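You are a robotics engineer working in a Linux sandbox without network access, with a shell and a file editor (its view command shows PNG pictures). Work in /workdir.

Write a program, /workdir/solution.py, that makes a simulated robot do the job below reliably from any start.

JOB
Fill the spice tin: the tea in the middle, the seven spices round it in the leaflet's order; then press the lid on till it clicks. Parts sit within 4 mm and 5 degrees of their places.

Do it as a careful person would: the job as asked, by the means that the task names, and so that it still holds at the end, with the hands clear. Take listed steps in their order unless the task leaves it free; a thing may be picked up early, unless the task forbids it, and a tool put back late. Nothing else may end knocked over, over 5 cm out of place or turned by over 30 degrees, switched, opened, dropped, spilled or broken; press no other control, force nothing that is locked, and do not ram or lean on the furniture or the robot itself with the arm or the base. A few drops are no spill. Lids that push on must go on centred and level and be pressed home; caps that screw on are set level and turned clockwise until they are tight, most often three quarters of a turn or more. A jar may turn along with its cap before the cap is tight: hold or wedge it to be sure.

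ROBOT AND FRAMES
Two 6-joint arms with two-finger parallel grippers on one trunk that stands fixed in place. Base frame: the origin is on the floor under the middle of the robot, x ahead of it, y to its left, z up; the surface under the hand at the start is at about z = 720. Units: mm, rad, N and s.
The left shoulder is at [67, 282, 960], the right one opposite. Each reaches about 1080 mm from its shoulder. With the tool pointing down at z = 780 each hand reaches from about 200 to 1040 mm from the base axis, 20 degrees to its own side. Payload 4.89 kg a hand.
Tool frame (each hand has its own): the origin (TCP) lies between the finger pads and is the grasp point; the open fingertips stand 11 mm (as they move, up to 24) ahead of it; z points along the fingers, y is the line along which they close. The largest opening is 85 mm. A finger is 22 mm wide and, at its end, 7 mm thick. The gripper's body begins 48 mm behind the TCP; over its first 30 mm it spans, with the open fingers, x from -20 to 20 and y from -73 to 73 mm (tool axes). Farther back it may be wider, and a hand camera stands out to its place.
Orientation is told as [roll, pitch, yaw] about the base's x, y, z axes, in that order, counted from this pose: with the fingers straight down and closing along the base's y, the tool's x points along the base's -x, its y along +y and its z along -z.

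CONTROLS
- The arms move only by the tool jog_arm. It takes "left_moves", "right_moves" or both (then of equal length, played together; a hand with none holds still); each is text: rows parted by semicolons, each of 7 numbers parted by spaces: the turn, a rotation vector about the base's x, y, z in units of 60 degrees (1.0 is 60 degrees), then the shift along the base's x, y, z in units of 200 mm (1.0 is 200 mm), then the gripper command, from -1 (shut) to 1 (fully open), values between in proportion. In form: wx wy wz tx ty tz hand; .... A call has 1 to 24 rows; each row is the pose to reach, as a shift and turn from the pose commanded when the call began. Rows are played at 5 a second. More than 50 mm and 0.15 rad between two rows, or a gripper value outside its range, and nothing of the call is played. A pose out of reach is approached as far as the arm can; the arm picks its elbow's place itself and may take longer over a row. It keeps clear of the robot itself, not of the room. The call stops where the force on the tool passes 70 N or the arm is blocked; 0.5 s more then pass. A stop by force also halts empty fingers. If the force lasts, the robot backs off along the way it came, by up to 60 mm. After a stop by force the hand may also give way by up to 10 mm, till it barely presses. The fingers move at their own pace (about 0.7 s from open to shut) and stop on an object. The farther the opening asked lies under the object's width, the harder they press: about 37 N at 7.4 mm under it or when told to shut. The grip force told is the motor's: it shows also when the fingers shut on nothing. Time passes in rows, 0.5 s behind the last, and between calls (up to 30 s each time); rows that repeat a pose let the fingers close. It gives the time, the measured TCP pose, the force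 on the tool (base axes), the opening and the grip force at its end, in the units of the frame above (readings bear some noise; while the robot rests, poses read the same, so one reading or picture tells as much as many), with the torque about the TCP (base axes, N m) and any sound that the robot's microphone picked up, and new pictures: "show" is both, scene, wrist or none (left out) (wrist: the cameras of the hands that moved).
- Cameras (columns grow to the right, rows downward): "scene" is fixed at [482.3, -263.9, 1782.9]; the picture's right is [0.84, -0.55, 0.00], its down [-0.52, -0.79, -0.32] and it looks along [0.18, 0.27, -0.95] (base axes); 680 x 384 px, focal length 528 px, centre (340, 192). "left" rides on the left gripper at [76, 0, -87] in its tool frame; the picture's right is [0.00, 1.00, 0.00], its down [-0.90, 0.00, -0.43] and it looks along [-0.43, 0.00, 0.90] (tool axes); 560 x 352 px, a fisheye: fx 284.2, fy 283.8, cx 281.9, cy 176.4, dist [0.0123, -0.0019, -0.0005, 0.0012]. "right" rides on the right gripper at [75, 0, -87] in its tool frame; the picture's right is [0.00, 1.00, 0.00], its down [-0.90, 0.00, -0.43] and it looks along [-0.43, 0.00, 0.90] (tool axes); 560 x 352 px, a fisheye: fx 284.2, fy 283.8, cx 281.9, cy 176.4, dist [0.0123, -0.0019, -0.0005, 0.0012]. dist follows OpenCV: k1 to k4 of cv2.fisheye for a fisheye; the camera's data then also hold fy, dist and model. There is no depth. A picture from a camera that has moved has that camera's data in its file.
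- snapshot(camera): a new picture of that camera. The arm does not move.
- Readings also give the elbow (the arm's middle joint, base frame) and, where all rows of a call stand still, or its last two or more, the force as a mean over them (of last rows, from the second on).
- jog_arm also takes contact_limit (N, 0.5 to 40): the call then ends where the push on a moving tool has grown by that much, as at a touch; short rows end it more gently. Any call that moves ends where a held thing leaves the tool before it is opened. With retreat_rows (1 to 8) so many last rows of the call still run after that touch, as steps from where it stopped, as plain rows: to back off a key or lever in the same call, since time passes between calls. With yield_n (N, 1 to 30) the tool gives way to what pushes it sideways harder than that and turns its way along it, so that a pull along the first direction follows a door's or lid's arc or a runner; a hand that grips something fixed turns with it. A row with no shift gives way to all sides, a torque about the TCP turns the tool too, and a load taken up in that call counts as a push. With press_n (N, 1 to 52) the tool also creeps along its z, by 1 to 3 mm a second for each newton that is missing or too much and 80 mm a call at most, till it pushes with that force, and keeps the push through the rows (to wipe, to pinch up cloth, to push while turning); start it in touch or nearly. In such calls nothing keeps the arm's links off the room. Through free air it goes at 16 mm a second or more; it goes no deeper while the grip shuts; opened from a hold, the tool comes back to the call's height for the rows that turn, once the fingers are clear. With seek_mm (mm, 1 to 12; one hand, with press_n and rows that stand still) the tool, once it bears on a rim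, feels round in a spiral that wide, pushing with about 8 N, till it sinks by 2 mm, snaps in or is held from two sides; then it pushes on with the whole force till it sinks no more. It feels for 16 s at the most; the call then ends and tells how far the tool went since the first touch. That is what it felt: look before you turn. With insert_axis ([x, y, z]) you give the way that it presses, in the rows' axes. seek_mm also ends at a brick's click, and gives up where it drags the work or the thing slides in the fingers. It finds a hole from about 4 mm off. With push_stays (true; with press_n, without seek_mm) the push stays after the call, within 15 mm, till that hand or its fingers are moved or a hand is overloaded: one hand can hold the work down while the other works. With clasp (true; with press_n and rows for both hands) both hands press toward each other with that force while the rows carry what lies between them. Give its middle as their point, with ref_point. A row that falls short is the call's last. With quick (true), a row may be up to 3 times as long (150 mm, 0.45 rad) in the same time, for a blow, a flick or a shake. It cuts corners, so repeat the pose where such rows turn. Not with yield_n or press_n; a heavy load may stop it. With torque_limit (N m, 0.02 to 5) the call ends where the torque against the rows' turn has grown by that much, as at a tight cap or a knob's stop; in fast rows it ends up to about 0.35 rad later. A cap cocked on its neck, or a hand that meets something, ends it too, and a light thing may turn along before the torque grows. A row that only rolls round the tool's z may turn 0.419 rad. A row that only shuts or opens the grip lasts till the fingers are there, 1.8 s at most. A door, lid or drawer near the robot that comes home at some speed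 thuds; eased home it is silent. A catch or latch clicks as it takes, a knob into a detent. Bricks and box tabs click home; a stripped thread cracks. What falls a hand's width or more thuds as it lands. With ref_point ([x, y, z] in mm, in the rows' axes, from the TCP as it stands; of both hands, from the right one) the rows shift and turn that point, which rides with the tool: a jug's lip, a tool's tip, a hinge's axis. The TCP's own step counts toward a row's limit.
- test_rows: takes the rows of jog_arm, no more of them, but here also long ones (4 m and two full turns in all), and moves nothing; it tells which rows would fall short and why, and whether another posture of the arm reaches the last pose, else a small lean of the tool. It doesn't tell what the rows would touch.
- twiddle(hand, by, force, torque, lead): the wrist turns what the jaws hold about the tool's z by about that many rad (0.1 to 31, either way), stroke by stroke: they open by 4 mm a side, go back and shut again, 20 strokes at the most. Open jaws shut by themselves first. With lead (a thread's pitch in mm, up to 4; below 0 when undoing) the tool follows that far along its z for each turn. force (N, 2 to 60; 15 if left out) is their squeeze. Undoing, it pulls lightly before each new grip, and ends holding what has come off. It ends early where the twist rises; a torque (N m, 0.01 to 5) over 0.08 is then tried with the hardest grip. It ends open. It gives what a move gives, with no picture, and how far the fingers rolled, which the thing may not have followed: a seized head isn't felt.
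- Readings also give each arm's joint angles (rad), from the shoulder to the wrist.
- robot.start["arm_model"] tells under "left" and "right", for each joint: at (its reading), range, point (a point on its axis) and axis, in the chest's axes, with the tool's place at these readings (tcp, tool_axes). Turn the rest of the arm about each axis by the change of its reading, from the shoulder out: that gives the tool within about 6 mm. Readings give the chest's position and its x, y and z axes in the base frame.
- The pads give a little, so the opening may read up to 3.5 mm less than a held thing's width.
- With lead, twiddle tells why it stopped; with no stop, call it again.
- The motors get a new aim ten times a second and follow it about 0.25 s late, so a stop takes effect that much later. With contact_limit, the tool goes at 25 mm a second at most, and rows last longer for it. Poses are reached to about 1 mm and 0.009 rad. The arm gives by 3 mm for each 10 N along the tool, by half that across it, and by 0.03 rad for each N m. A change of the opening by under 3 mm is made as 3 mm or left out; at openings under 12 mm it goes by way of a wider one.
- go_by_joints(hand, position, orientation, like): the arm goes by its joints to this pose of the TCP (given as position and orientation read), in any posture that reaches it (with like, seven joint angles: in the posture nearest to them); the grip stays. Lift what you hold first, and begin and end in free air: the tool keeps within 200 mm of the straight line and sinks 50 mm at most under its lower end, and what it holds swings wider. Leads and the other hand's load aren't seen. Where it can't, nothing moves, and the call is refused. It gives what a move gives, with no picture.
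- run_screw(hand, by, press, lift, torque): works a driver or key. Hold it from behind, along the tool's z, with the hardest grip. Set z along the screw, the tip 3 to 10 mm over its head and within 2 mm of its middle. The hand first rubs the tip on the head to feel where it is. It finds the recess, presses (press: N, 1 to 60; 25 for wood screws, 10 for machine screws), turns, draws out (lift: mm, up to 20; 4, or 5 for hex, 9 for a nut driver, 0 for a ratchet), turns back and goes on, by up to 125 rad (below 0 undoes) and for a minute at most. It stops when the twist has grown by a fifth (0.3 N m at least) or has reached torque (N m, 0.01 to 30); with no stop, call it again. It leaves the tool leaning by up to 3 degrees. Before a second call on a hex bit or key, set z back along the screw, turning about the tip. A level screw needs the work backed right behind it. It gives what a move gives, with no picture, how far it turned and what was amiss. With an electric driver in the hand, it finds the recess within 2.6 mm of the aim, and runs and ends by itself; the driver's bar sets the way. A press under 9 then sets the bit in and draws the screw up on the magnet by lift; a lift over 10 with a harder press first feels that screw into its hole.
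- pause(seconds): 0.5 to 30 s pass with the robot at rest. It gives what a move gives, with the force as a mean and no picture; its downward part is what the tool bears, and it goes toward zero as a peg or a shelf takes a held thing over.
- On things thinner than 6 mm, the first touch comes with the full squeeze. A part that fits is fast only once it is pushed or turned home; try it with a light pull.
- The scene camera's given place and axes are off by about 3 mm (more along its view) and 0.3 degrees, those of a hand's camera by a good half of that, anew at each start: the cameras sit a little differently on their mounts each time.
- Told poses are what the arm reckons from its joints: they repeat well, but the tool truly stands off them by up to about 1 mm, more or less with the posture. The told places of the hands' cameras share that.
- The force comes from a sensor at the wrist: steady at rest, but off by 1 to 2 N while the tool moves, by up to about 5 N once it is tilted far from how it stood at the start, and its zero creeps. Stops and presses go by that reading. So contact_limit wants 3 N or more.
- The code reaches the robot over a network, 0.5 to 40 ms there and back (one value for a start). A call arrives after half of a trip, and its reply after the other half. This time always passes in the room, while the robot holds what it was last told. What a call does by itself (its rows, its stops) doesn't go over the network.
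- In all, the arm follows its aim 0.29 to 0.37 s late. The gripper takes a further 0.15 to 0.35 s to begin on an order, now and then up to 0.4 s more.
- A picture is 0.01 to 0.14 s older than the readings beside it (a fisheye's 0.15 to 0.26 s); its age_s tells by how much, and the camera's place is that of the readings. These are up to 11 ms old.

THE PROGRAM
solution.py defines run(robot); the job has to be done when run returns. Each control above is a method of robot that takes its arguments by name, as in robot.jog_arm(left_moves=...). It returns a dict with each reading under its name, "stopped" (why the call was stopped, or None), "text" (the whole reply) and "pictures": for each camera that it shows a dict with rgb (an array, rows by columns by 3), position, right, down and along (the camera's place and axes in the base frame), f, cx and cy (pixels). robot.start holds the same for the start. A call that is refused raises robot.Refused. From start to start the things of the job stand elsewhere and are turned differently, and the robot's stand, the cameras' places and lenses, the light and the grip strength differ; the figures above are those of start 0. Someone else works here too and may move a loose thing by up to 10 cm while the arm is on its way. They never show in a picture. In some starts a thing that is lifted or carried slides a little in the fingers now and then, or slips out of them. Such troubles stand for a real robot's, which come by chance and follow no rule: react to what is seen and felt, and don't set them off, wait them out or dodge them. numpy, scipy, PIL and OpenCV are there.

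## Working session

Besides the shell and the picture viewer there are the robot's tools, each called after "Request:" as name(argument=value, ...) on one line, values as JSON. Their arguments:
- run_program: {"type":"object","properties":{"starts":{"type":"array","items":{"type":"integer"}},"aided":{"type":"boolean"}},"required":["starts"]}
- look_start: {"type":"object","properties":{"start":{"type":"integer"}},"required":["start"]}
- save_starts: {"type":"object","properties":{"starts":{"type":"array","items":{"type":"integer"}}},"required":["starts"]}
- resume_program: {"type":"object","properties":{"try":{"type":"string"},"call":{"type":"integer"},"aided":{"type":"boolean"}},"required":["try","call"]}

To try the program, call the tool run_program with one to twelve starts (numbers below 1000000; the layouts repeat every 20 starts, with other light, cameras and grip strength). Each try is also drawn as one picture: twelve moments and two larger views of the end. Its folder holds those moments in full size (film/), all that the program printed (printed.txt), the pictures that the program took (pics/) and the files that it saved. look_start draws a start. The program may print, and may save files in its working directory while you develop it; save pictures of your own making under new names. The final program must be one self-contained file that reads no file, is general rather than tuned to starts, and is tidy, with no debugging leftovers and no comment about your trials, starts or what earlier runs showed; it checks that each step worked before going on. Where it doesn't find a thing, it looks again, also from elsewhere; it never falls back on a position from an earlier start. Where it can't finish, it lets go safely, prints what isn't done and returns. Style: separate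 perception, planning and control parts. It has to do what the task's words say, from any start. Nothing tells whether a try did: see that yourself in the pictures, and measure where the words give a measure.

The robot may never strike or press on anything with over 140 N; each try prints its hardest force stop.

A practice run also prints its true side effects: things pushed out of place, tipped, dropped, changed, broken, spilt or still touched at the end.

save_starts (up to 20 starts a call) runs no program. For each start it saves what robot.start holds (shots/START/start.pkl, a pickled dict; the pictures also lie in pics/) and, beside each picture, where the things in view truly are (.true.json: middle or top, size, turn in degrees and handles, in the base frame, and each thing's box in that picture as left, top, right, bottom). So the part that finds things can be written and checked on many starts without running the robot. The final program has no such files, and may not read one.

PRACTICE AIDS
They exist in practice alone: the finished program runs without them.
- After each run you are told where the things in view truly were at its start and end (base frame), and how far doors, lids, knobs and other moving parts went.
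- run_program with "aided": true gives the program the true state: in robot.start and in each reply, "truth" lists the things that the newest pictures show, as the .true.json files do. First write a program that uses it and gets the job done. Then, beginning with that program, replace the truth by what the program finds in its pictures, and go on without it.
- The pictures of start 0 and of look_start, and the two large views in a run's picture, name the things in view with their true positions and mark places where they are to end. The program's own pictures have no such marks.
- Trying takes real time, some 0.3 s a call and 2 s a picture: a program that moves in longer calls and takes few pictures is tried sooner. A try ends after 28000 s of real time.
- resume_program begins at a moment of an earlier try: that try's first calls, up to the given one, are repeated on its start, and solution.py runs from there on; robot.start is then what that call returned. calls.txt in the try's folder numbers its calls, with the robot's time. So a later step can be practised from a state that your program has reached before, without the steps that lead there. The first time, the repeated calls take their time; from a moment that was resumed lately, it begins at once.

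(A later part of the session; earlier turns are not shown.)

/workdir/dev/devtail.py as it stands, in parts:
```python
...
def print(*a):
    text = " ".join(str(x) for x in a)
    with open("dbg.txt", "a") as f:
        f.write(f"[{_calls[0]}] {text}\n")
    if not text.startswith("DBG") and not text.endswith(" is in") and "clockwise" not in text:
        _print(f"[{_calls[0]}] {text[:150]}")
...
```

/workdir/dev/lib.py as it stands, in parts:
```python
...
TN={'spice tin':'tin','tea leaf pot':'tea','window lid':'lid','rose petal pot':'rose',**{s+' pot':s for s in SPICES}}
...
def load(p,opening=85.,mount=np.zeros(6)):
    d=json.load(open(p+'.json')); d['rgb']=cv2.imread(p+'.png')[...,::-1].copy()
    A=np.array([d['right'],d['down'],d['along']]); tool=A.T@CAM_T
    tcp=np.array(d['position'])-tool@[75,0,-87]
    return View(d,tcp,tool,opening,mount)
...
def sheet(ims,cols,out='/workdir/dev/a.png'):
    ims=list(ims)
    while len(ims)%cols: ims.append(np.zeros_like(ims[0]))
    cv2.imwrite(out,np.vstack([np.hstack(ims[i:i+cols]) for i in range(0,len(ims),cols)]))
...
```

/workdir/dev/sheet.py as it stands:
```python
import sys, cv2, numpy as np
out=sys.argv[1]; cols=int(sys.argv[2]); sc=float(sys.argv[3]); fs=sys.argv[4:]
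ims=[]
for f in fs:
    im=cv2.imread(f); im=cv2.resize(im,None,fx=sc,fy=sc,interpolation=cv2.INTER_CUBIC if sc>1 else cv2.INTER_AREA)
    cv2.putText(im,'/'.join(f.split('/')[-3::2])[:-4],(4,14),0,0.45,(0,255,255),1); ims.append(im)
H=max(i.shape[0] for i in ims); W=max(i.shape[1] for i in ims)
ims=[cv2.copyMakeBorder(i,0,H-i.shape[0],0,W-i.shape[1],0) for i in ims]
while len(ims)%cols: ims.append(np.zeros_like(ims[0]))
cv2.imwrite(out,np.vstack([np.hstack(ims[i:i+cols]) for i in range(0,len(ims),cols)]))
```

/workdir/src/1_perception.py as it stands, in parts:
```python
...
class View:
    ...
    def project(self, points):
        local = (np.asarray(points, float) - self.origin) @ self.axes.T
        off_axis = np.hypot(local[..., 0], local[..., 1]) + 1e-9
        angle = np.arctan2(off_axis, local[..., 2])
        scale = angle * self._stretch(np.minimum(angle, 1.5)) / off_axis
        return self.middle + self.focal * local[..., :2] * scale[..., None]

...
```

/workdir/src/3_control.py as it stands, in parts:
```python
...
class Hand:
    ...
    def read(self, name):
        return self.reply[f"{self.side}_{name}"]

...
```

Request:
run_program(starts=[20,21,22,23,24,25,27,29,31,33], aided=true)

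```text
start 20: the program ran to its end; ended at 309 s after 134 calls; force stops 0; side effects: none; picture: runs/022_start20/film.png
truly, at the start (base frame, mm): spice tin middle [728.0, 16.0, 743.0], turned 137.0 degrees; turmeric pot middle [493.0, 192.0, 745.0], turned -46.0 degrees; cardamom pot middle [587.0, 94.0, 745.0], turned 4.0 degrees; saffron pot middle [506.0, 63.0, 745.0], turned 54.0 degrees; ginger pot middle [412.0, 161.0, 745.0], turned 104.0 degrees; pepper pot middle [459.0, 112.0, 745.0], turned 154.0 degrees; rose petal pot middle [446.0, 241.0, 745.0], turned -156.0 degrees; cinnamon pot middle [540.0, 143.0, 745.0], turned -106.0 degrees; tea leaf pot middle [787.0, -212.0, 745.0], turned -48.0 degrees; window lid middle [899.0, -300.0, 744.0], turned -38.0 degrees; mug middle [588.0, 351.0, 844.0], turned -69.0 degrees; mug middle [642.0, 395.0, 844.0], turned -83.0 degrees; paper napkin middle [514.0, 441.0, 812.0], its own corners [[417.0, 441.0, 837.0], [512.0, 343.0, 834.0], [618.0, 449.0, 808.0], [521.0, 545.0, 808.0]], 100% lying open; paper napkin middle [513.0, 442.0, 810.0], its own corners [[417.0, 441.0, 835.0], [511.0, 343.0, 832.0], [617.0, 450.0, 807.0], [521.0, 546.0, 807.0]], 98% lying open; paper napkin middle [513.0, 442.0, 808.0], its own corners [[416.0, 440.0, 832.0], [511.0, 343.0, 829.0], [617.0, 450.0, 805.0], [520.0, 546.0, 805.0]], 97% lying open; tea cup middle [701.0, 462.0, 836.0], turned -52.0 degrees
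truly, at the end (base frame, mm): spice tin middle [731.0, 16.0, 743.0], turned 136.0 degrees; turmeric pot middle [720.0, -35.0, 747.0], turned -46.0 degrees; cardamom pot middle [682.0, 34.0, 743.0], turned 44.0 degrees; saffron pot middle [777.0, -18.0, 743.0], turned -23.0 degrees; ginger pot middle [787.0, 31.0, 743.0], turned 79.0 degrees; pepper pot middle [459.0, 112.0, 745.0], turned 154.0 degrees; rose petal pot middle [446.0, 241.0, 745.0], turned -156.0 degrees; cinnamon pot middle [550.0, 133.0, 745.0], turned -116.0 degrees; tea leaf pot middle [737.0, 15.0, 743.0], turned -47.0 degrees; window lid middle [796.0, -114.0, 770.0], turned -37.0 degrees; lid tray middle [866.0, -274.0, 729.0], turned -38.0 degrees; spice tin leaflet middle [912.0, 164.0, 853.0], turned -49.0 degrees; saucer middle [1047.0, -163.0, 729.0], turned -45.0 degrees; teaspoon middle [1124.0, -92.0, 727.0], turned 138.0 degrees; teaspoon middle [1153.0, -64.0, 727.0], turned 131.0 degrees; spice tray middle [488.0, 140.0, 729.0], turned -46.0 degrees
[20] setback: the arm was stopped (stopped in row 4 (right hand): the held thing left the tool)
[77] cardamom let go at r 80 -> [(79, 2, 785.0, 0)]
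[96] turmeric let go at r 57 -> [(51, 38, 747.0, 90)]
[115] cinnamon let go at r 212 -> [(212, 0, 745.0, 0)]
[134] lid let go at r 143 -> [(147, 4, 770.0, 13)]

start 21: the program ran to its end; ended at 245 s after 109 calls; force stops 0; side effects: none; picture: runs/022_start21/film.png
truly, at the start (base frame, mm): spice tin middle [844.0, 42.0, 743.0], turned -142.0 degrees; turmeric pot middle [608.0, 260.0, 745.0], turned -47.0 degrees; cardamom pot middle [700.0, 160.0, 745.0], turned 3.0 degrees; saffron pot middle [618.0, 131.0, 745.0], turned 53.0 degrees; ginger pot middle [526.0, 231.0, 745.0], turned 103.0 degrees; pepper pot middle [572.0, 181.0, 745.0], turned 153.0 degrees; rose petal pot middle [562.0, 310.0, 745.0], turned -157.0 degrees; cinnamon pot middle [654.0, 210.0, 745.0], turned -107.0 degrees; tea leaf pot middle [954.0, -134.0, 745.0], turned -63.0 degrees; window lid middle [1040.0, -247.0, 744.0], turned -53.0 degrees; mug middle [729.0, 422.0, 844.0], turned -69.0 degrees; paper napkin middle [655.0, 512.0, 812.0], its own corners [[559.0, 512.0, 837.0], [653.0, 414.0, 834.0], [759.0, 520.0, 808.0], [663.0, 616.0, 808.0]], 100% lying open; paper napkin middle [654.0, 513.0, 810.0], its own corners [[558.0, 512.0, 835.0], [652.0, 414.0, 832.0], [758.0, 521.0, 807.0], [662.0, 617.0, 807.0]], 98% lying open; paper napkin middle [655.0, 512.0, 809.0], its own corners [[558.0, 511.0, 833.0], [653.0, 414.0, 831.0], [759.0, 520.0, 806.0], [663.0, 616.0, 806.0]], 100% lying open; paper napkin middle [654.0, 513.0, 808.0], its own corners [[558.0, 511.0, 832.0], [652.0, 414.0, 829.0], [758.0, 521.0, 805.0], [662.0, 617.0, 805.0]], 97% lying open; mug middle [783.0, 466.0, 844.0], turned -83.0 degrees
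truly, at the end (base frame, mm): spice tin middle [844.0, 42.0, 743.0], turned -142.0 degrees; turmeric pot middle [801.0, 6.0, 743.0], turned -50.0 degrees; cardamom pot middle [742.0, 109.0, 739.0], turned 10.0 degrees; saffron pot middle [892.0, 11.0, 743.0], turned -2.0 degrees; ginger pot middle [898.0, 60.0, 743.0], turned 83.0 degrees; pepper pot middle [572.0, 181.0, 745.0], turned 153.0 degrees; rose petal pot middle [562.0, 310.0, 745.0], turned -157.0 degrees; cinnamon pot middle [665.0, 198.0, 745.0], turned -113.0 degrees; tea leaf pot middle [844.0, 41.0, 743.0], turned -53.0 degrees; window lid middle [943.0, -104.0, 756.0], turned -43.0 degrees; lid tray middle [1014.0, -214.0, 729.0], turned -53.0 degrees; saucer middle [1188.0, -91.0, 729.0], turned -45.0 degrees; spice tin leaflet middle [1021.0, 202.0, 853.0], turned -45.0 degrees; teaspoon middle [1266.0, -21.0, 727.0], turned 138.0 degrees; teaspoon middle [1294.0, 8.0, 727.0], turned 131.0 degrees
[65] cardamom let go at r 113 -> [(122, 10, 739.0, 0)]
[81] turmeric let go at r 56 -> [(55, 1, 743.0, 0)]
[96] cinnamon let go at r 238 -> [(238, 1, 745.0, 0)]
[109] lid let go at r 171 -> [(176, 7, 756.0, 7)]

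start 22: the program ran to its end; ended at 202 s after 90 calls; force stops 0; side effects: none; picture: runs/022_start22/film.png
truly, at the start (base frame, mm): spice tin middle [652.0, -67.0, 743.0], turned 35.0 degrees; turmeric pot middle [439.0, 152.0, 745.0], turned -46.0 degrees; cardamom pot middle [534.0, 54.0, 745.0], turned 4.0 degrees; saffron pot middle [453.0, 23.0, 745.0], turned 54.0 degrees; ginger pot middle [358.0, 120.0, 745.0], turned 104.0 degrees; pepper pot middle [406.0, 71.0, 745.0], turned 154.0 degrees; rose petal pot middle [392.0, 200.0, 745.0], turned -156.0 degrees; cinnamon pot middle [487.0, 103.0, 745.0], turned -106.0 degrees; tea leaf pot middle [754.0, -233.0, 745.0], turned -54.0 degrees; window lid middle [857.0, -331.0, 744.0], turned -44.0 degrees; mug middle [606.0, 359.0, 844.0], turned -83.0 degrees; mug middle [553.0, 316.0, 844.0], turned -69.0 degrees; tea cup middle [666.0, 427.0, 836.0], turned -52.0 degrees; spice tin leaflet middle [853.0, 104.0, 853.0], turned -51.0 degrees; tea cup middle [724.0, 474.0, 836.0], turned -47.0 degrees; serving tray middle [601.0, 460.0, 820.0], turned -45.0 degrees
truly, at the end (base frame, mm): spice tin middle [652.0, -67.0, 743.0], turned 35.0 degrees; turmeric pot middle [439.0, 152.0, 745.0], turned -46.0 degrees; cardamom pot middle [535.0, 55.0, 745.0], turned 6.0 degrees; saffron pot middle [594.0, -57.0, 747.0], turned 80.0 degrees; ginger pot middle [462.0, 69.0, 749.0], turned 81.0 degrees; pepper pot middle [406.0, 71.0, 745.0], turned 154.0 degrees; rose petal pot middle [392.0, 200.0, 745.0], turned -156.0 degrees; cinnamon pot middle [494.0, 110.0, 745.0], turned -104.0 degrees; tea leaf pot middle [654.0, -68.0, 743.0], turned -57.0 degrees; window lid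 middle [685.0, -109.0, 780.0], turned -41.0 degrees; spice tin leaflet middle [853.0, 104.0, 853.0], turned -51.0 degrees; lid tray middle [827.0, -302.0, 729.0], turned -44.0 degrees; spice tray middle [434.0, 99.0, 729.0], turned -46.0 degrees; saucer middle [1011.0, -198.0, 729.0], turned -45.0 degrees; teaspoon middle [1089.0, -127.0, 727.0], turned 138.0 degrees; peanut packet middle [629.0, 573.0, 848.0], turned -46.0 degrees
[32] setback ginger the arm was stopped (stopped in row 6 (right hand): the held thing left the tool)
[52] saffron let go at r 44 -> [(60, 16, 748.0, 90)]
[71] cardamom let go at r 169 -> [(170, 1, 745.0, 0)]
[90] lid let go at r 51 -> [(52, 2, 780.0, 9)]

start 23: the program ran to its end; ended at 239 s after 101 calls; force stops 0; side effects: none; picture: runs/022_start23/film.png
truly, at the start (base frame, mm): spice tin middle [665.0, -47.0, 743.0], turned -48.0 degrees; turmeric pot middle [458.0, 186.0, 745.0], turned -32.0 degrees; cardamom pot middle [573.0, 113.0, 745.0], turned 18.0 degrees; saffron pot middle [502.0, 64.0, 745.0], turned 68.0 degrees; ginger pot middle [386.0, 136.0, 745.0], turned 118.0 degrees; pepper pot middle [444.0, 100.0, 745.0], turned 168.0 degrees; rose petal pot middle [400.0, 222.0, 745.0], turned -142.0 degrees; cinnamon pot middle [515.0, 150.0, 745.0], turned -92.0 degrees; tea leaf pot middle [797.0, -197.0, 745.0], turned -53.0 degrees; window lid middle [902.0, -293.0, 744.0], turned -43.0 degrees; mug middle [642.0, 395.0, 844.0], turned -83.0 degrees; mug middle [588.0, 351.0, 844.0], turned -69.0 degrees; tea cup middle [701.0, 462.0, 836.0], turned -52.0 degrees; tea cup middle [759.0, 510.0, 836.0], turned -47.0 degrees; serving tray middle [636.0, 495.0, 820.0], turned -45.0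 degrees; paper napkin middle [514.0, 441.0, 812.0], its own corners [[417.0, 441.0, 837.0], [512.0, 343.0, 834.0], [618.0, 449.0, 808.0], [521.0, 545.0, 808.0]], 100% lying open
truly, at the end (base frame, mm): spice tin middle [665.0, -46.0, 743.0], turned -48.0 degrees; turmeric pot middle [458.0, 186.0, 745.0], turned -32.0 degrees; cardamom pot middle [573.0, 111.0, 745.0], turned 19.0 degrees; saffron pot middle [613.0, -24.0, 748.0], turned 64.0 degrees; ginger pot middle [689.0, -1.0, 747.0], turned 12.0 degrees; pepper pot middle [444.0, 100.0, 745.0], turned 168.0 degrees; rose petal pot middle [400.0, 222.0, 745.0], turned -142.0 degrees; cinnamon pot middle [515.0, 150.0, 745.0], turned -92.0 degrees; tea leaf pot middle [669.0, -57.0, 743.0], turned -53.0 degrees; window lid middle [777.0, -163.0, 765.0], turned -42.0 degrees; lid tray middle [871.0, -265.0, 729.0], turned -43.0 degrees; saucer middle [1047.0, -163.0, 729.0], turned -45.0 degrees; spice tin leaflet middle [884.0, 148.0, 853.0], turned -45.0 degrees; teaspoon middle [1124.0, -92.0, 727.0], turned 138.0 degrees; teaspoon middle [1153.0, -64.0, 727.0], turned 131.0 degrees
[44] ginger let go at r 66 -> [(40, 30, 748.0, 90)]
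[63] saffron let go at r 30 -> [(57, 28, 748.0, 90)]
[82] cardamom let go at r 185 -> [(183, 2, 745.0, 0)]
[101] lid let go at r 157 -> [(161, 4, 765.0, 14)]

start 24: the program ran to its end; ended at 355 s after 160 calls; force stops 0; side effects: none; picture: runs/022_start24/film.png
truly, at the start (base frame, mm): spice tin middle [688.0, -116.0, 743.0], turned 39.0 degrees; turmeric pot middle [523.0, 146.0, 745.0], turned -45.0 degrees; cardamom pot middle [619.0, 50.0, 745.0], turned 5.0 degrees; saffron pot middle [539.0, 18.0, 745.0], turned 55.0 degrees; ginger pot middle [442.0, 114.0, 745.0], turned 105.0 degrees; pepper pot middle [490.0, 66.0, 745.0], turned 155.0 degrees; rose petal pot middle [475.0, 194.0, 745.0], turned -155.0 degrees; cinnamon pot middle [571.0, 98.0, 745.0], turned -105.0 degrees; tea leaf pot middle [830.0, -241.0, 745.0], turned -60.0 degrees; window lid middle [923.0, -349.0, 744.0], turned -50.0 degrees; mug middle [623.0, 316.0, 844.0], turned -69.0 degrees; mug middle [677.0, 359.0, 844.0], turned -83.0 degrees; tea cup middle [736.0, 427.0, 836.0], turned -52.0 degrees; paper napkin middle [549.0, 406.0, 812.0], its own corners [[453.0, 405.0, 837.0], [547.0, 307.0, 834.0], [653.0, 414.0, 808.0], [557.0, 510.0, 808.0]], 100% lying open; paper napkin middle [549.0, 406.0, 810.0], its own corners [[452.0, 406.0, 835.0], [546.0, 308.0, 832.0], [652.0, 414.0, 807.0], [556.0, 510.0, 807.0]], 98% lying open; paper napkin middle [549.0, 406.0, 809.0], its own corners [[452.0, 405.0, 833.0], [547.0, 307.0, 831.0], [653.0, 414.0, 806.0], [557.0, 510.0, 806.0]], 100% lying open
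truly, at the end (base frame, mm): spice tin middle [688.0, -116.0, 743.0], turned 39.0 degrees; turmeric pot middle [647.0, -156.0, 743.0], turned -44.0 degrees; cardamom pot middle [694.0, -172.0, 743.0], turned 49.0 degrees; saffron pot middle [736.0, -146.0, 743.0], turned -17.0 degrees; ginger pot middle [743.0, -98.0, 743.0], turned 79.0 degrees; pepper pot middle [536.0, 112.0, 750.0], turned -8.0 degrees; rose petal pot middle [658.0, -68.0, 743.0], turned -81.0 degrees; cinnamon pot middle [609.0, -39.0, 754.0], turned -144.0 degrees; tea leaf pot middle [688.0, -116.0, 743.0], turned -54.0 degrees; window lid middle [775.0, -203.0, 767.0], turned -50.0 degrees; lid tray middle [895.0, -317.0, 729.0], turned -50.0 degrees; spice tin leaflet middle [921.0, 101.0, 853.0], turned -46.0 degrees; saucer middle [1082.0, -198.0, 729.0], turned -45.0 degrees; teaspoon middle [1160.0, -127.0, 727.0], turned 138.0 degrees; spice tray middle [519.0, 94.0, 729.0], turned -45.0 degrees
[19] setback: the arm was stopped (stopped in row 4 (right hand): the held thing left the tool)
[36] the ginger is not where it was; looking for it
[103] cinnamon let go at r 107 -> [(110, 4, 754.0, 14)]
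[122] rose let go at r 56 -> [(56, 0, 743.0, 0)]
[141] pepper let go at r 138 -> [(274, 135, 750.0, 90)]
[160] lid let go at r 119 -> [(124, 5, 767.0, 15)]

start 25: the program ran to its end; ended at 339 s after 149 calls; force stops 0; side effects: none; picture: runs/022_start25/film.png
truly, at the start (base frame, mm): spice tin middle [786.0, -32.0, 743.0], turned -69.0 degrees; turmeric pot middle [555.0, 207.0, 745.0], turned -47.0 degrees; cardamom pot middle [647.0, 108.0, 745.0], turned 3.0 degrees; saffron pot middle [566.0, 78.0, 745.0], turned 53.0 degrees; ginger pot middle [473.0, 178.0, 745.0], turned 103.0 degrees; pepper pot middle [519.0, 128.0, 745.0], turned 153.0 degrees; rose petal pot middle [509.0, 257.0, 745.0], turned -157.0 degrees; cinnamon pot middle [601.0, 158.0, 745.0], turned -107.0 degrees; tea leaf pot middle [860.0, -234.0, 745.0], turned -53.0 degrees; window lid middle [964.0, -331.0, 744.0], turned -43.0 degrees; mug middle [659.0, 351.0, 844.0], turned -69.0 degrees; mug middle [712.0, 395.0, 844.0], turned -83.0 degrees; paper napkin middle [585.0, 441.0, 812.0], its own corners [[488.0, 441.0, 837.0], [582.0, 343.0, 834.0], [688.0, 449.0, 808.0], [592.0, 545.0, 808.0]], 100% lying open; paper napkin middle [584.0, 442.0, 810.0], its own corners [[488.0, 441.0, 835.0], [582.0, 343.0, 832.0], [688.0, 450.0, 807.0], [591.0, 546.0, 807.0]], 98% lying open; paper napkin middle [584.0, 441.0, 809.0], its own corners [[488.0, 440.0, 833.0], [582.0, 343.0, 831.0], [688.0, 449.0, 806.0], [592.0, 545.0, 806.0]], 100% lying open; paper napkin middle [584.0, 442.0, 808.0], its own corners [[487.0, 440.0, 832.0], [582.0, 343.0, 829.0], [688.0, 450.0, 805.0], [591.0, 546.0, 805.0]], 97% lying open
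truly, at the end (base frame, mm): spice tin middle [786.0, -32.0, 743.0], turned -69.0 degrees; turmeric pot middle [743.0, -70.0, 743.0], turned -46.0 degrees; cardamom pot middle [789.0, -89.0, 743.0], turned 46.0 degrees; saffron pot middle [833.0, -65.0, 743.0], turned -15.0 degrees; ginger pot middle [841.0, -17.0, 743.0], turned 78.0 degrees; pepper pot middle [575.0, 94.0, 745.0], turned 160.0 degrees; rose petal pot middle [759.0, 16.0, 743.0], turned -82.0 degrees; cinnamon pot middle [693.0, 30.0, 739.0], turned -147.0 degrees; tea leaf pot middle [786.0, -33.0, 743.0], turned -53.0 degrees; window lid middle [849.0, -152.0, 769.0], turned -41.0 degrees; lid tray middle [933.0, -303.0, 729.0], turned -43.0 degrees; spice tin leaflet middle [953.0, 137.0, 853.0], turned -49.0 degrees; saucer middle [1117.0, -163.0, 729.0], turned -45.0 degrees; teaspoon middle [1195.0, -92.0, 727.0], turned 138.0 degrees; teaspoon middle [1223.0, -64.0, 727.0], turned 131.0 degrees; saucer middle [1234.0, -279.0, 729.0], turned -45.0 degrees
[92] cinnamon let go at r 114 -> [(112, 1, 739.0, 0)]
[111] rose let go at r 56 -> [(56, 0, 743.0, 0)]
[130] pepper let go at r 230 -> [(246, 22, 745.0, 0)]
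[149] lid let go at r 128 -> [(135, 9, 769.0, 13)]

start 27: the program ran to its end; ended at 270 s after 115 calls; force stops 0; side effects: none; picture: runs/022_start27/film.png
truly, at the start (base frame, mm): spice tin middle [850.0, -37.0, 743.0], turned -121.0 degrees; turmeric pot middle [653.0, 227.0, 745.0], turned -44.0 degrees; cardamom pot middle [751.0, 133.0, 745.0], turned 6.0 degrees; saffron pot middle [671.0, 99.0, 745.0], turned 56.0 degrees; ginger pot middle [573.0, 193.0, 745.0], turned 106.0 degrees; pepper pot middle [622.0, 146.0, 745.0], turned 156.0 degrees; rose petal pot middle [605.0, 274.0, 745.0], turned -154.0 degrees; cinnamon pot middle [702.0, 180.0, 745.0], turned -104.0 degrees; tea leaf pot middle [999.0, -174.0, 745.0], turned -61.0 degrees; window lid middle [1088.0, -285.0, 744.0], turned -51.0 degrees; mug middle [765.0, 386.0, 844.0], turned -69.0 degrees; mug middle [819.0, 430.0, 844.0], turned -83.0 degrees; paper napkin middle [691.0, 477.0, 812.0], its own corners [[594.0, 476.0, 837.0], [688.0, 378.0, 834.0], [794.0, 484.0, 808.0], [698.0, 580.0, 808.0]], 100% lying open; paper napkin middle [690.0, 477.0, 810.0], its own corners [[594.0, 476.0, 835.0], [688.0, 379.0, 832.0], [794.0, 485.0, 807.0], [697.0, 581.0, 807.0]], 98% lying open; paper napkin middle [691.0, 477.0, 809.0], its own corners [[594.0, 476.0, 833.0], [688.0, 378.0, 831.0], [794.0, 485.0, 806.0], [698.0, 581.0, 806.0]], 100% lying open; paper napkin middle [690.0, 477.0, 808.0], its own corners [[593.0, 476.0, 832.0], [688.0, 378.0, 829.0], [794.0, 485.0, 805.0], [697.0, 581.0, 805.0]], 97% lying open
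truly, at the end (base frame, mm): spice tin middle [850.0, -37.0, 743.0], turned -121.0 degrees; turmeric pot middle [802.0, -63.0, 743.0], turned -38.0 degrees; cardamom pot middle [806.0, 62.0, 744.0], turned 40.0 degrees; saffron pot middle [895.0, -70.0, 743.0], turned -19.0 degrees; ginger pot middle [905.0, -21.0, 743.0], turned 81.0 degrees; pepper pot middle [622.0, 146.0, 745.0], turned 156.0 degrees; rose petal pot middle [605.0, 274.0, 745.0], turned -154.0 degrees; cinnamon pot middle [726.0, 126.0, 745.0], turned -118.0 degrees; tea leaf pot middle [850.0, -38.0, 743.0], turned -46.0 degrees; window lid middle [885.0, -74.0, 780.0], turned -30.0 degrees; lid tray middle [1062.0, -252.0, 729.0], turned -51.0 degrees; spice tin leaflet middle [1082.0, 192.0, 853.0], turned -48.0 degrees; spice tray middle [650.0, 175.0, 729.0], turned -44.0 degrees; saucer middle [1223.0, -127.0, 729.0], turned -45.0 degrees
[65] cardamom let go at r 94 -> [(109, 27, 744.0, 90)]
[84] turmeric let go at r 54 -> [(54, 0, 743.0, 0)]
[99] cinnamon let go at r 204 -> [(205, 1, 745.0, 0)]
[115] lid let go at r 48 -> [(51, 8, 780.0, 9)]

start 29: the program ran to its end; ended at 234 s after 101 calls; force stops 0; side effects: none; picture: runs/022_start29/film.png
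truly, at the start (base frame, mm): spice tin middle [717.0, -19.0, 743.0], turned 39.0 degrees; turmeric pot middle [561.0, 252.0, 745.0], turned -48.0 degrees; cardamom pot middle [652.0, 151.0, 745.0], turned 2.0 degrees; saffron pot middle [569.0, 123.0, 745.0], turned 52.0 degrees; ginger pot middle [479.0, 225.0, 745.0], turned 102.0 degrees; pepper pot middle [524.0, 174.0, 745.0], turned 152.0 degrees; rose petal pot middle [516.0, 303.0, 745.0], turned -158.0 degrees; cinnamon pot middle [607.0, 202.0, 745.0], turned -108.0 degrees; tea leaf pot middle [868.0, -158.0, 745.0], turned -52.0 degrees; window lid middle [975.0, -252.0, 744.0], turned -42.0 degrees; mug middle [659.0, 422.0, 844.0], turned -69.0 degrees; mug middle [712.0, 466.0, 844.0], turned -83.0 degrees; paper napkin middle [584.0, 512.0, 812.0], its own corners [[488.0, 512.0, 837.0], [582.0, 414.0, 834.0], [688.0, 520.0, 808.0], [592.0, 616.0, 808.0]], 100% lying open; paper napkin middle [584.0, 513.0, 810.0], its own corners [[487.0, 512.0, 835.0], [582.0, 414.0, 832.0], [688.0, 521.0, 807.0], [591.0, 617.0, 807.0]], 98% lying open; paper napkin middle [584.0, 513.0, 808.0], its own corners [[487.0, 511.0, 832.0], [581.0, 414.0, 829.0], [687.0, 521.0, 805.0], [591.0, 617.0, 805.0]], 97% lying open; tea cup middle [771.0, 533.0, 836.0], turned -52.0 degrees
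truly, at the end (base frame, mm): spice tin middle [718.0, -20.0, 743.0], turned 39.0 degrees; turmeric pot middle [561.0, 252.0, 745.0], turned -48.0 degrees; cardamom pot middle [651.0, 151.0, 745.0], turned 0.0 degrees; saffron pot middle [691.0, 31.0, 748.0], turned 31.0 degrees; ginger pot middle [667.0, 82.0, 749.0], turned 84.0 degrees; pepper pot middle [524.0, 174.0, 745.0], turned 152.0 degrees; rose petal pot middle [516.0, 303.0, 745.0], turned -158.0 degrees; cinnamon pot middle [607.0, 202.0, 745.0], turned -108.0 degrees; tea leaf pot middle [719.0, -23.0, 743.0], turned -51.0 degrees; window lid middle [846.0, -136.0, 764.0], turned -41.0 degrees; lid tray middle [943.0, -224.0, 729.0], turned -42.0 degrees; saucer middle [1117.0, -91.0, 729.0], turned -45.0 degrees; teaspoon middle [1195.0, -21.0, 727.0], turned 138.0 degrees; spice tin leaflet middle [998.0, 255.0, 853.0], turned -44.0 degrees; saucer middle [1234.0, -208.0, 729.0], turned -45.0 degrees; teaspoon middle [1223.0, 8.0, 727.0], turned 131.0 degrees
[44] ginger let go at r 113 -> [(113, 1, 749.0, 29)]
[63] saffron let go at r 34 -> [(57, 23, 748.0, 90)]
[82] cardamom let go at r 182 -> [(183, 1, 745.0, 0)]
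[101] lid let go at r 170 -> [(174, 4, 764.0, 13)]

start 31: the program ran to its end; ended at 209 s after 88 calls; force stops 0; side effects: none; picture: runs/022_start31/film.png
truly, at the start (base frame, mm): spice tin middle [840.0, 32.0, 743.0], turned -24.0 degrees; turmeric pot middle [583.0, 239.0, 745.0], turned -45.0 degrees; cardamom pot middle [679.0, 143.0, 745.0], turned 5.0 degrees; saffron pot middle [599.0, 111.0, 745.0], turned 55.0 degrees; ginger pot middle [503.0, 207.0, 745.0], turned 105.0 degrees; pepper pot middle [551.0, 159.0, 745.0], turned 155.0 degrees; rose petal pot middle [535.0, 288.0, 745.0], turned -155.0 degrees; cinnamon pot middle [631.0, 191.0, 745.0], turned -105.0 degrees; tea leaf pot middle [931.0, -129.0, 745.0], turned -52.0 degrees; window lid middle [1037.0, -224.0, 744.0], turned -42.0 degrees; mug middle [729.0, 422.0, 844.0], turned -69.0 degrees; mug middle [783.0, 465.0, 844.0], turned -83.0 degrees; paper napkin middle [655.0, 512.0, 812.0], its own corners [[559.0, 511.0, 837.0], [653.0, 414.0, 834.0], [759.0, 520.0, 808.0], [663.0, 616.0, 808.0]], 100% lying open; paper napkin middle [655.0, 513.0, 810.0], its own corners [[558.0, 512.0, 835.0], [653.0, 414.0, 832.0], [758.0, 520.0, 807.0], [662.0, 616.0, 807.0]], 98% lying open; paper napkin middle [655.0, 512.0, 808.0], its own corners [[558.0, 511.0, 832.0], [652.0, 414.0, 829.0], [758.0, 521.0, 805.0], [662.0, 616.0, 805.0]], 97% lying open; tea cup middle [842.0, 533.0, 836.0], turned -52.0 degrees
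truly, at the end (base frame, mm): spice tin middle [840.0, 32.0, 743.0], turned -24.0 degrees; turmeric pot middle [583.0, 239.0, 745.0], turned -45.0 degrees; cardamom pot middle [684.0, 137.0, 745.0], turned 7.0 degrees; saffron pot middle [819.0, 26.0, 781.0], turned -17.0 degrees; ginger pot middle [749.0, 83.0, 744.0], turned 57.0 degrees; pepper pot middle [551.0, 159.0, 745.0], turned 155.0 degrees; rose petal pot middle [535.0, 288.0, 745.0], turned -155.0 degrees; cinnamon pot middle [631.0, 191.0, 745.0], turned -105.0 degrees; tea leaf pot middle [839.0, 31.0, 743.0], turned -53.0 degrees; window lid middle [945.0, -106.0, 756.0], turned -35.0 degrees; lid tray middle [1006.0, -196.0, 729.0], turned -42.0 degrees; saucer middle [1188.0, -92.0, 729.0], turned -45.0 degrees; spice tin leaflet middle [1021.0, 201.0, 853.0], turned -48.0 degrees; teaspoon middle [1266.0, -21.0, 727.0], turned 138.0 degrees; teaspoon middle [1294.0, 7.0, 727.0], turned 131.0 degrees
[41] ginger let go at r 100 -> [(103, 19, 744.0, 90)]
[56] saffron let go at r 16 -> [(21, 7, 781.0, 0)]
[75] cardamom let go at r 178 -> [(187, 8, 745.0, 0)]
[88] lid let go at r 175 -> [(174, 5, 756.0, 0)]

start 33: the program ran to its end; ended at 281 s after 125 calls; force stops 0; side effects: none; picture: runs/022_start33/film.png
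truly, at the start (base frame, mm): spice tin middle [753.0, 14.0, 743.0], turned -66.0 degrees; turmeric pot middle [544.0, 275.0, 745.0], turned -47.0 degrees; cardamom pot middle [637.0, 175.0, 745.0], turned 3.0 degrees; saffron pot middle [555.0, 146.0, 745.0], turned 53.0 degrees; ginger pot middle [463.0, 245.0, 745.0], turned 103.0 degrees; pepper pot middle [509.0, 195.0, 745.0], turned 153.0 degrees; rose petal pot middle [498.0, 324.0, 745.0], turned -157.0 degrees; cinnamon pot middle [591.0, 225.0, 745.0], turned -107.0 degrees; tea leaf pot middle [889.0, -138.0, 745.0], turned -60.0 degrees; window lid middle [980.0, -247.0, 744.0], turned -50.0 degrees; mug middle [659.0, 422.0, 844.0], turned -69.0 degrees; mug middle [712.0, 465.0, 844.0], turned -83.0 degrees; paper napkin middle [585.0, 512.0, 812.0], its own corners [[488.0, 511.0, 837.0], [582.0, 414.0, 834.0], [688.0, 520.0, 808.0], [592.0, 616.0, 808.0]], 100% lying open; paper napkin middle [584.0, 513.0, 810.0], its own corners [[488.0, 512.0, 835.0], [582.0, 414.0, 832.0], [688.0, 520.0, 807.0], [591.0, 616.0, 807.0]], 98% lying open; paper napkin middle [584.0, 512.0, 809.0], its own corners [[488.0, 511.0, 833.0], [582.0, 413.0, 831.0], [688.0, 520.0, 806.0], [592.0, 616.0, 806.0]], 100% lying open; paper napkin middle [584.0, 512.0, 808.0], its own corners [[487.0, 511.0, 832.0], [582.0, 414.0, 829.0], [688.0, 521.0, 805.0], [591.0, 616.0, 805.0]], 97% lying open
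truly, at the end (base frame, mm): spice tin middle [753.0, 14.0, 743.0], turned -66.0 degrees; turmeric pot middle [704.0, -13.0, 743.0], turned -41.0 degrees; cardamom pot middle [677.0, 83.0, 744.0], turned 45.0 degrees; saffron pot middle [797.0, -20.0, 743.0], turned -21.0 degrees; ginger pot middle [808.0, 27.0, 743.0], turned 78.0 degrees; pepper pot middle [509.0, 195.0, 745.0], turned 153.0 degrees; rose petal pot middle [498.0, 324.0, 745.0], turned -157.0 degrees; cinnamon pot middle [626.0, 157.0, 745.0], turned -126.0 degrees; tea leaf pot middle [753.0, 13.0, 743.0], turned -59.0 degrees; window lid middle [809.0, -49.0, 776.0], turned -41.0 degrees; lid tray middle [954.0, -216.0, 729.0], turned -50.0 degrees; spice tin leaflet middle [985.0, 237.0, 853.0], turned -50.0 degrees; saucer middle [1117.0, -92.0, 729.0], turned -45.0 degrees; spice tray middle [538.0, 223.0, 729.0], turned -47.0 degrees; teaspoon middle [1195.0, -21.0, 727.0], turned 138.0 degrees
[68] cardamom let go at r 102 -> [(102, 7, 744.0, 90)]
[87] turmeric let go at r 55 -> [(55, 0, 743.0, 0)]
[106] cinnamon let go at r 191 -> [(191, 0, 745.0, 0)]
[125] lid let go at r 69 -> [(85, 16, 776.0, 26)]
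```

```bash
cd /workdir && export OMP_NUM_THREADS=1 OPENBLAS_NUM_THREADS=1 && python dev/sheet.py /tmp/s.png 4 0.7 runs/022_start20/drop_turmeric_{1,3,5}.png runs/022_start20/drop_lid_3.png runs/022_start23/drop_saffron_{1,3,5}.png runs/022_start22/drop_lid_3.png runs/022_start24/drop_pepper_{1,3,5}.png runs/022_start33/drop_lid_3.png runs/022_start27/drop_cardamom_{1,3,5}.png runs/022_start31/drop_saffron_3.png runs/022_start33/drop_cardamom_{1,3,5}.png runs/022_start29/drop_saffron_3.png
```

```text
(no output)
```

View /tmp/s.png

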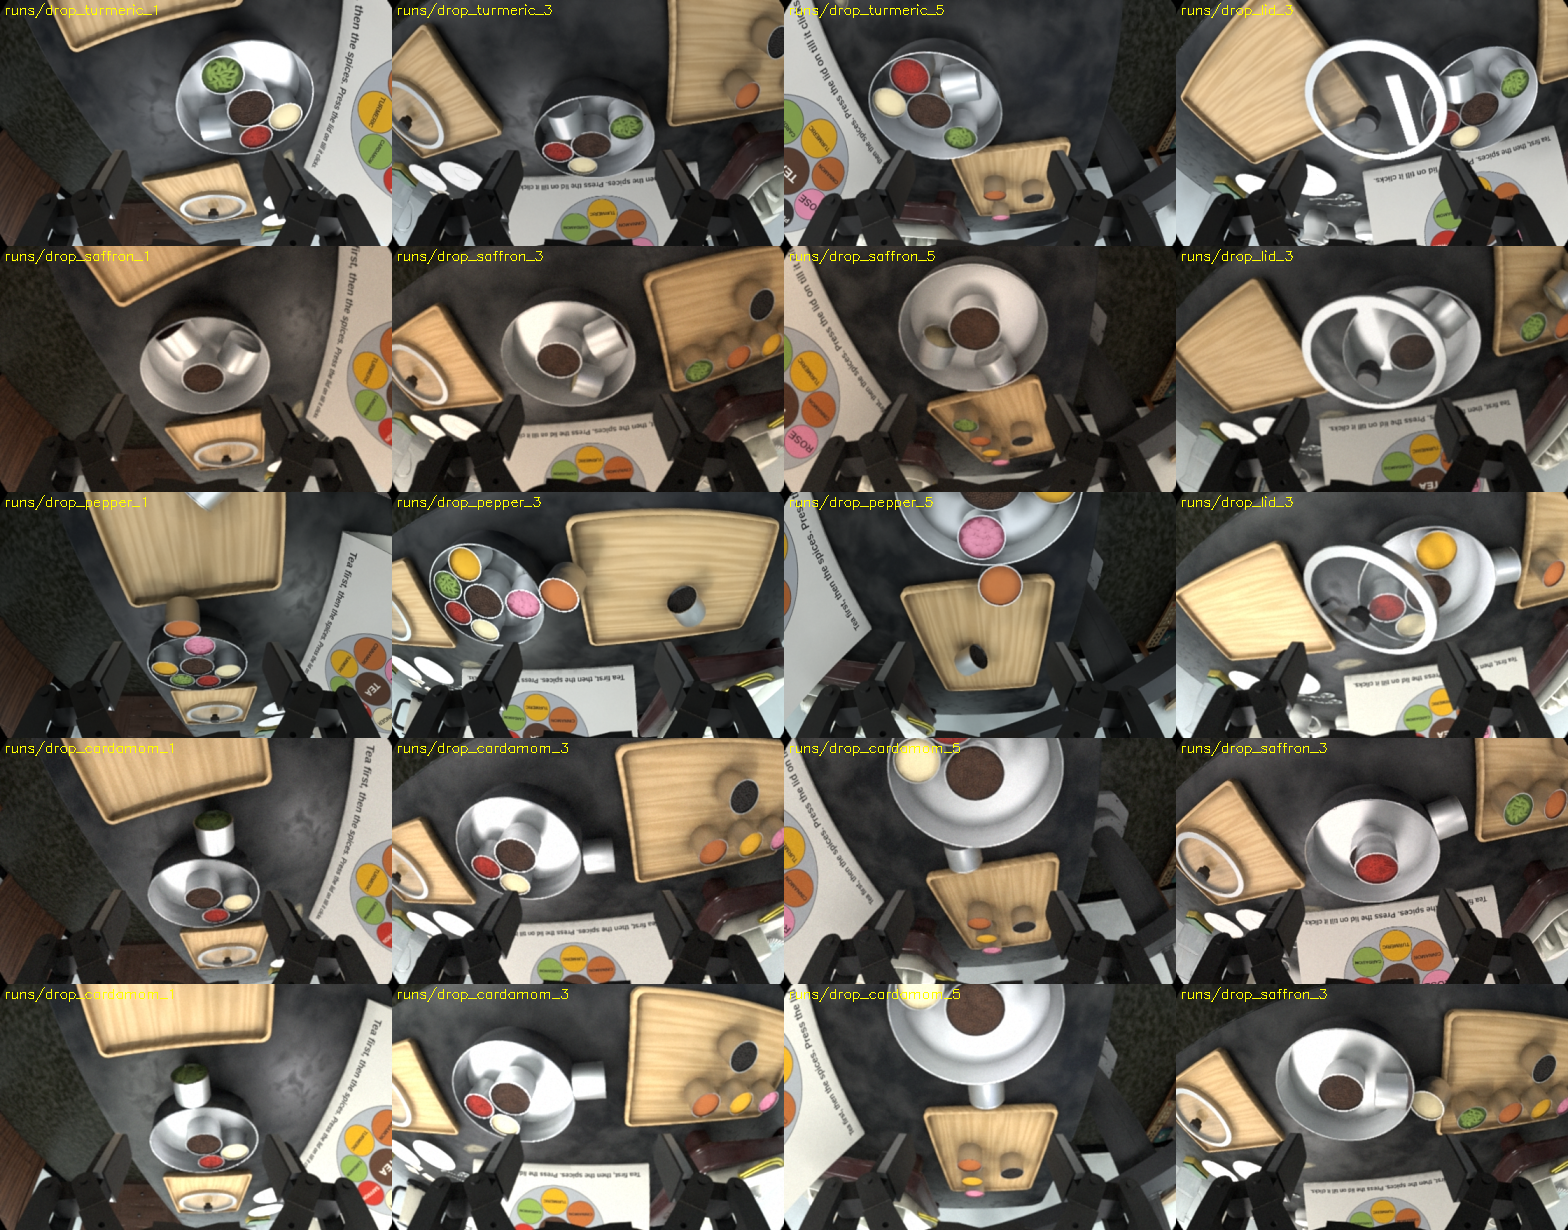

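```bash
cd /workdir && export OMP_NUM_THREADS=1 OPENBLAS_NUM_THREADS=1 && cat > dev/fall.py <<'EOF'
exec(open('/workdir/dev/lib.py').read())
import time
def cases(pattern='runs/022_start*'):
    for run in sorted(glob.glob(pattern)):
        for p in sorted(glob.glob(run+'/drop_*_3.json')):
            tag=p[:-7]; name=tag.split('_')[-1]
            views=[];T={}
            for q in sorted(glob.glob(tag+'_?.json')):
                d=json.load(open(q)); views.append(load(q[:-5],mount=np.array(d['mount'])))
                for x in d['truth']:
                    if x['name'] in TN: T[TN[x['name']]]=x
            yield tag,name,views,T,np.array(d['site']),d['table']
EOF
cat > dev/t15.py <<'EOF'
exec(open('/workdir/dev/fall.py').read())
ims=[]
for tag,name,views,T,site,table in cases():
    if name!='lid' and name in T and T[name]['tilt']>60:
        print(tag,T[name]['centre'],T[name]['foot_top_z'],len(views))
        row=[]
        for v in views[:7]:
            u=v.project(np.array(T[name]['centre']))
            c=cv2.getRectSubPix(v.rgb,(100,100),tuple(map(float,u)))
            row.append(cv2.resize(c,None,fx=2.2,fy=2.2,interpolation=cv2.INTER_CUBIC).clip(0,255).astype(np.uint8)[...,::-1])
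        while len(row)<7: row.append(row[0]*0)
        ims+=row
sheet(ims,7,'/tmp/s.png')
EOF
python dev/t15.py
```

```text
runs/022_start20/drop_turmeric [720.0, -35.0, 747.0] [716.0, 779.0] 7
runs/022_start22/drop_saffron [594.0, -57.0, 748.0] [716.0, 779.0] 7
runs/022_start23/drop_ginger [657.0, -8.0, 748.0] [715.0, 780.0] 7
runs/022_start23/drop_saffron [613.0, -24.0, 748.0] [716.0, 779.0] 7
runs/022_start24/drop_pepper [536.0, 112.0, 750.0] [718.0, 781.0] 7
runs/022_start27/drop_cardamom [806.0, 62.0, 744.0] [713.0, 774.0] 5
runs/022_start29/drop_saffron [691.0, 31.0, 748.0] [718.0, 777.0] 7
runs/022_start31/drop_ginger [749.0, 83.0, 744.0] [712.0, 775.0] 5
runs/022_start33/drop_cardamom [677.0, 83.0, 744.0] [711.0, 776.0] 7
```

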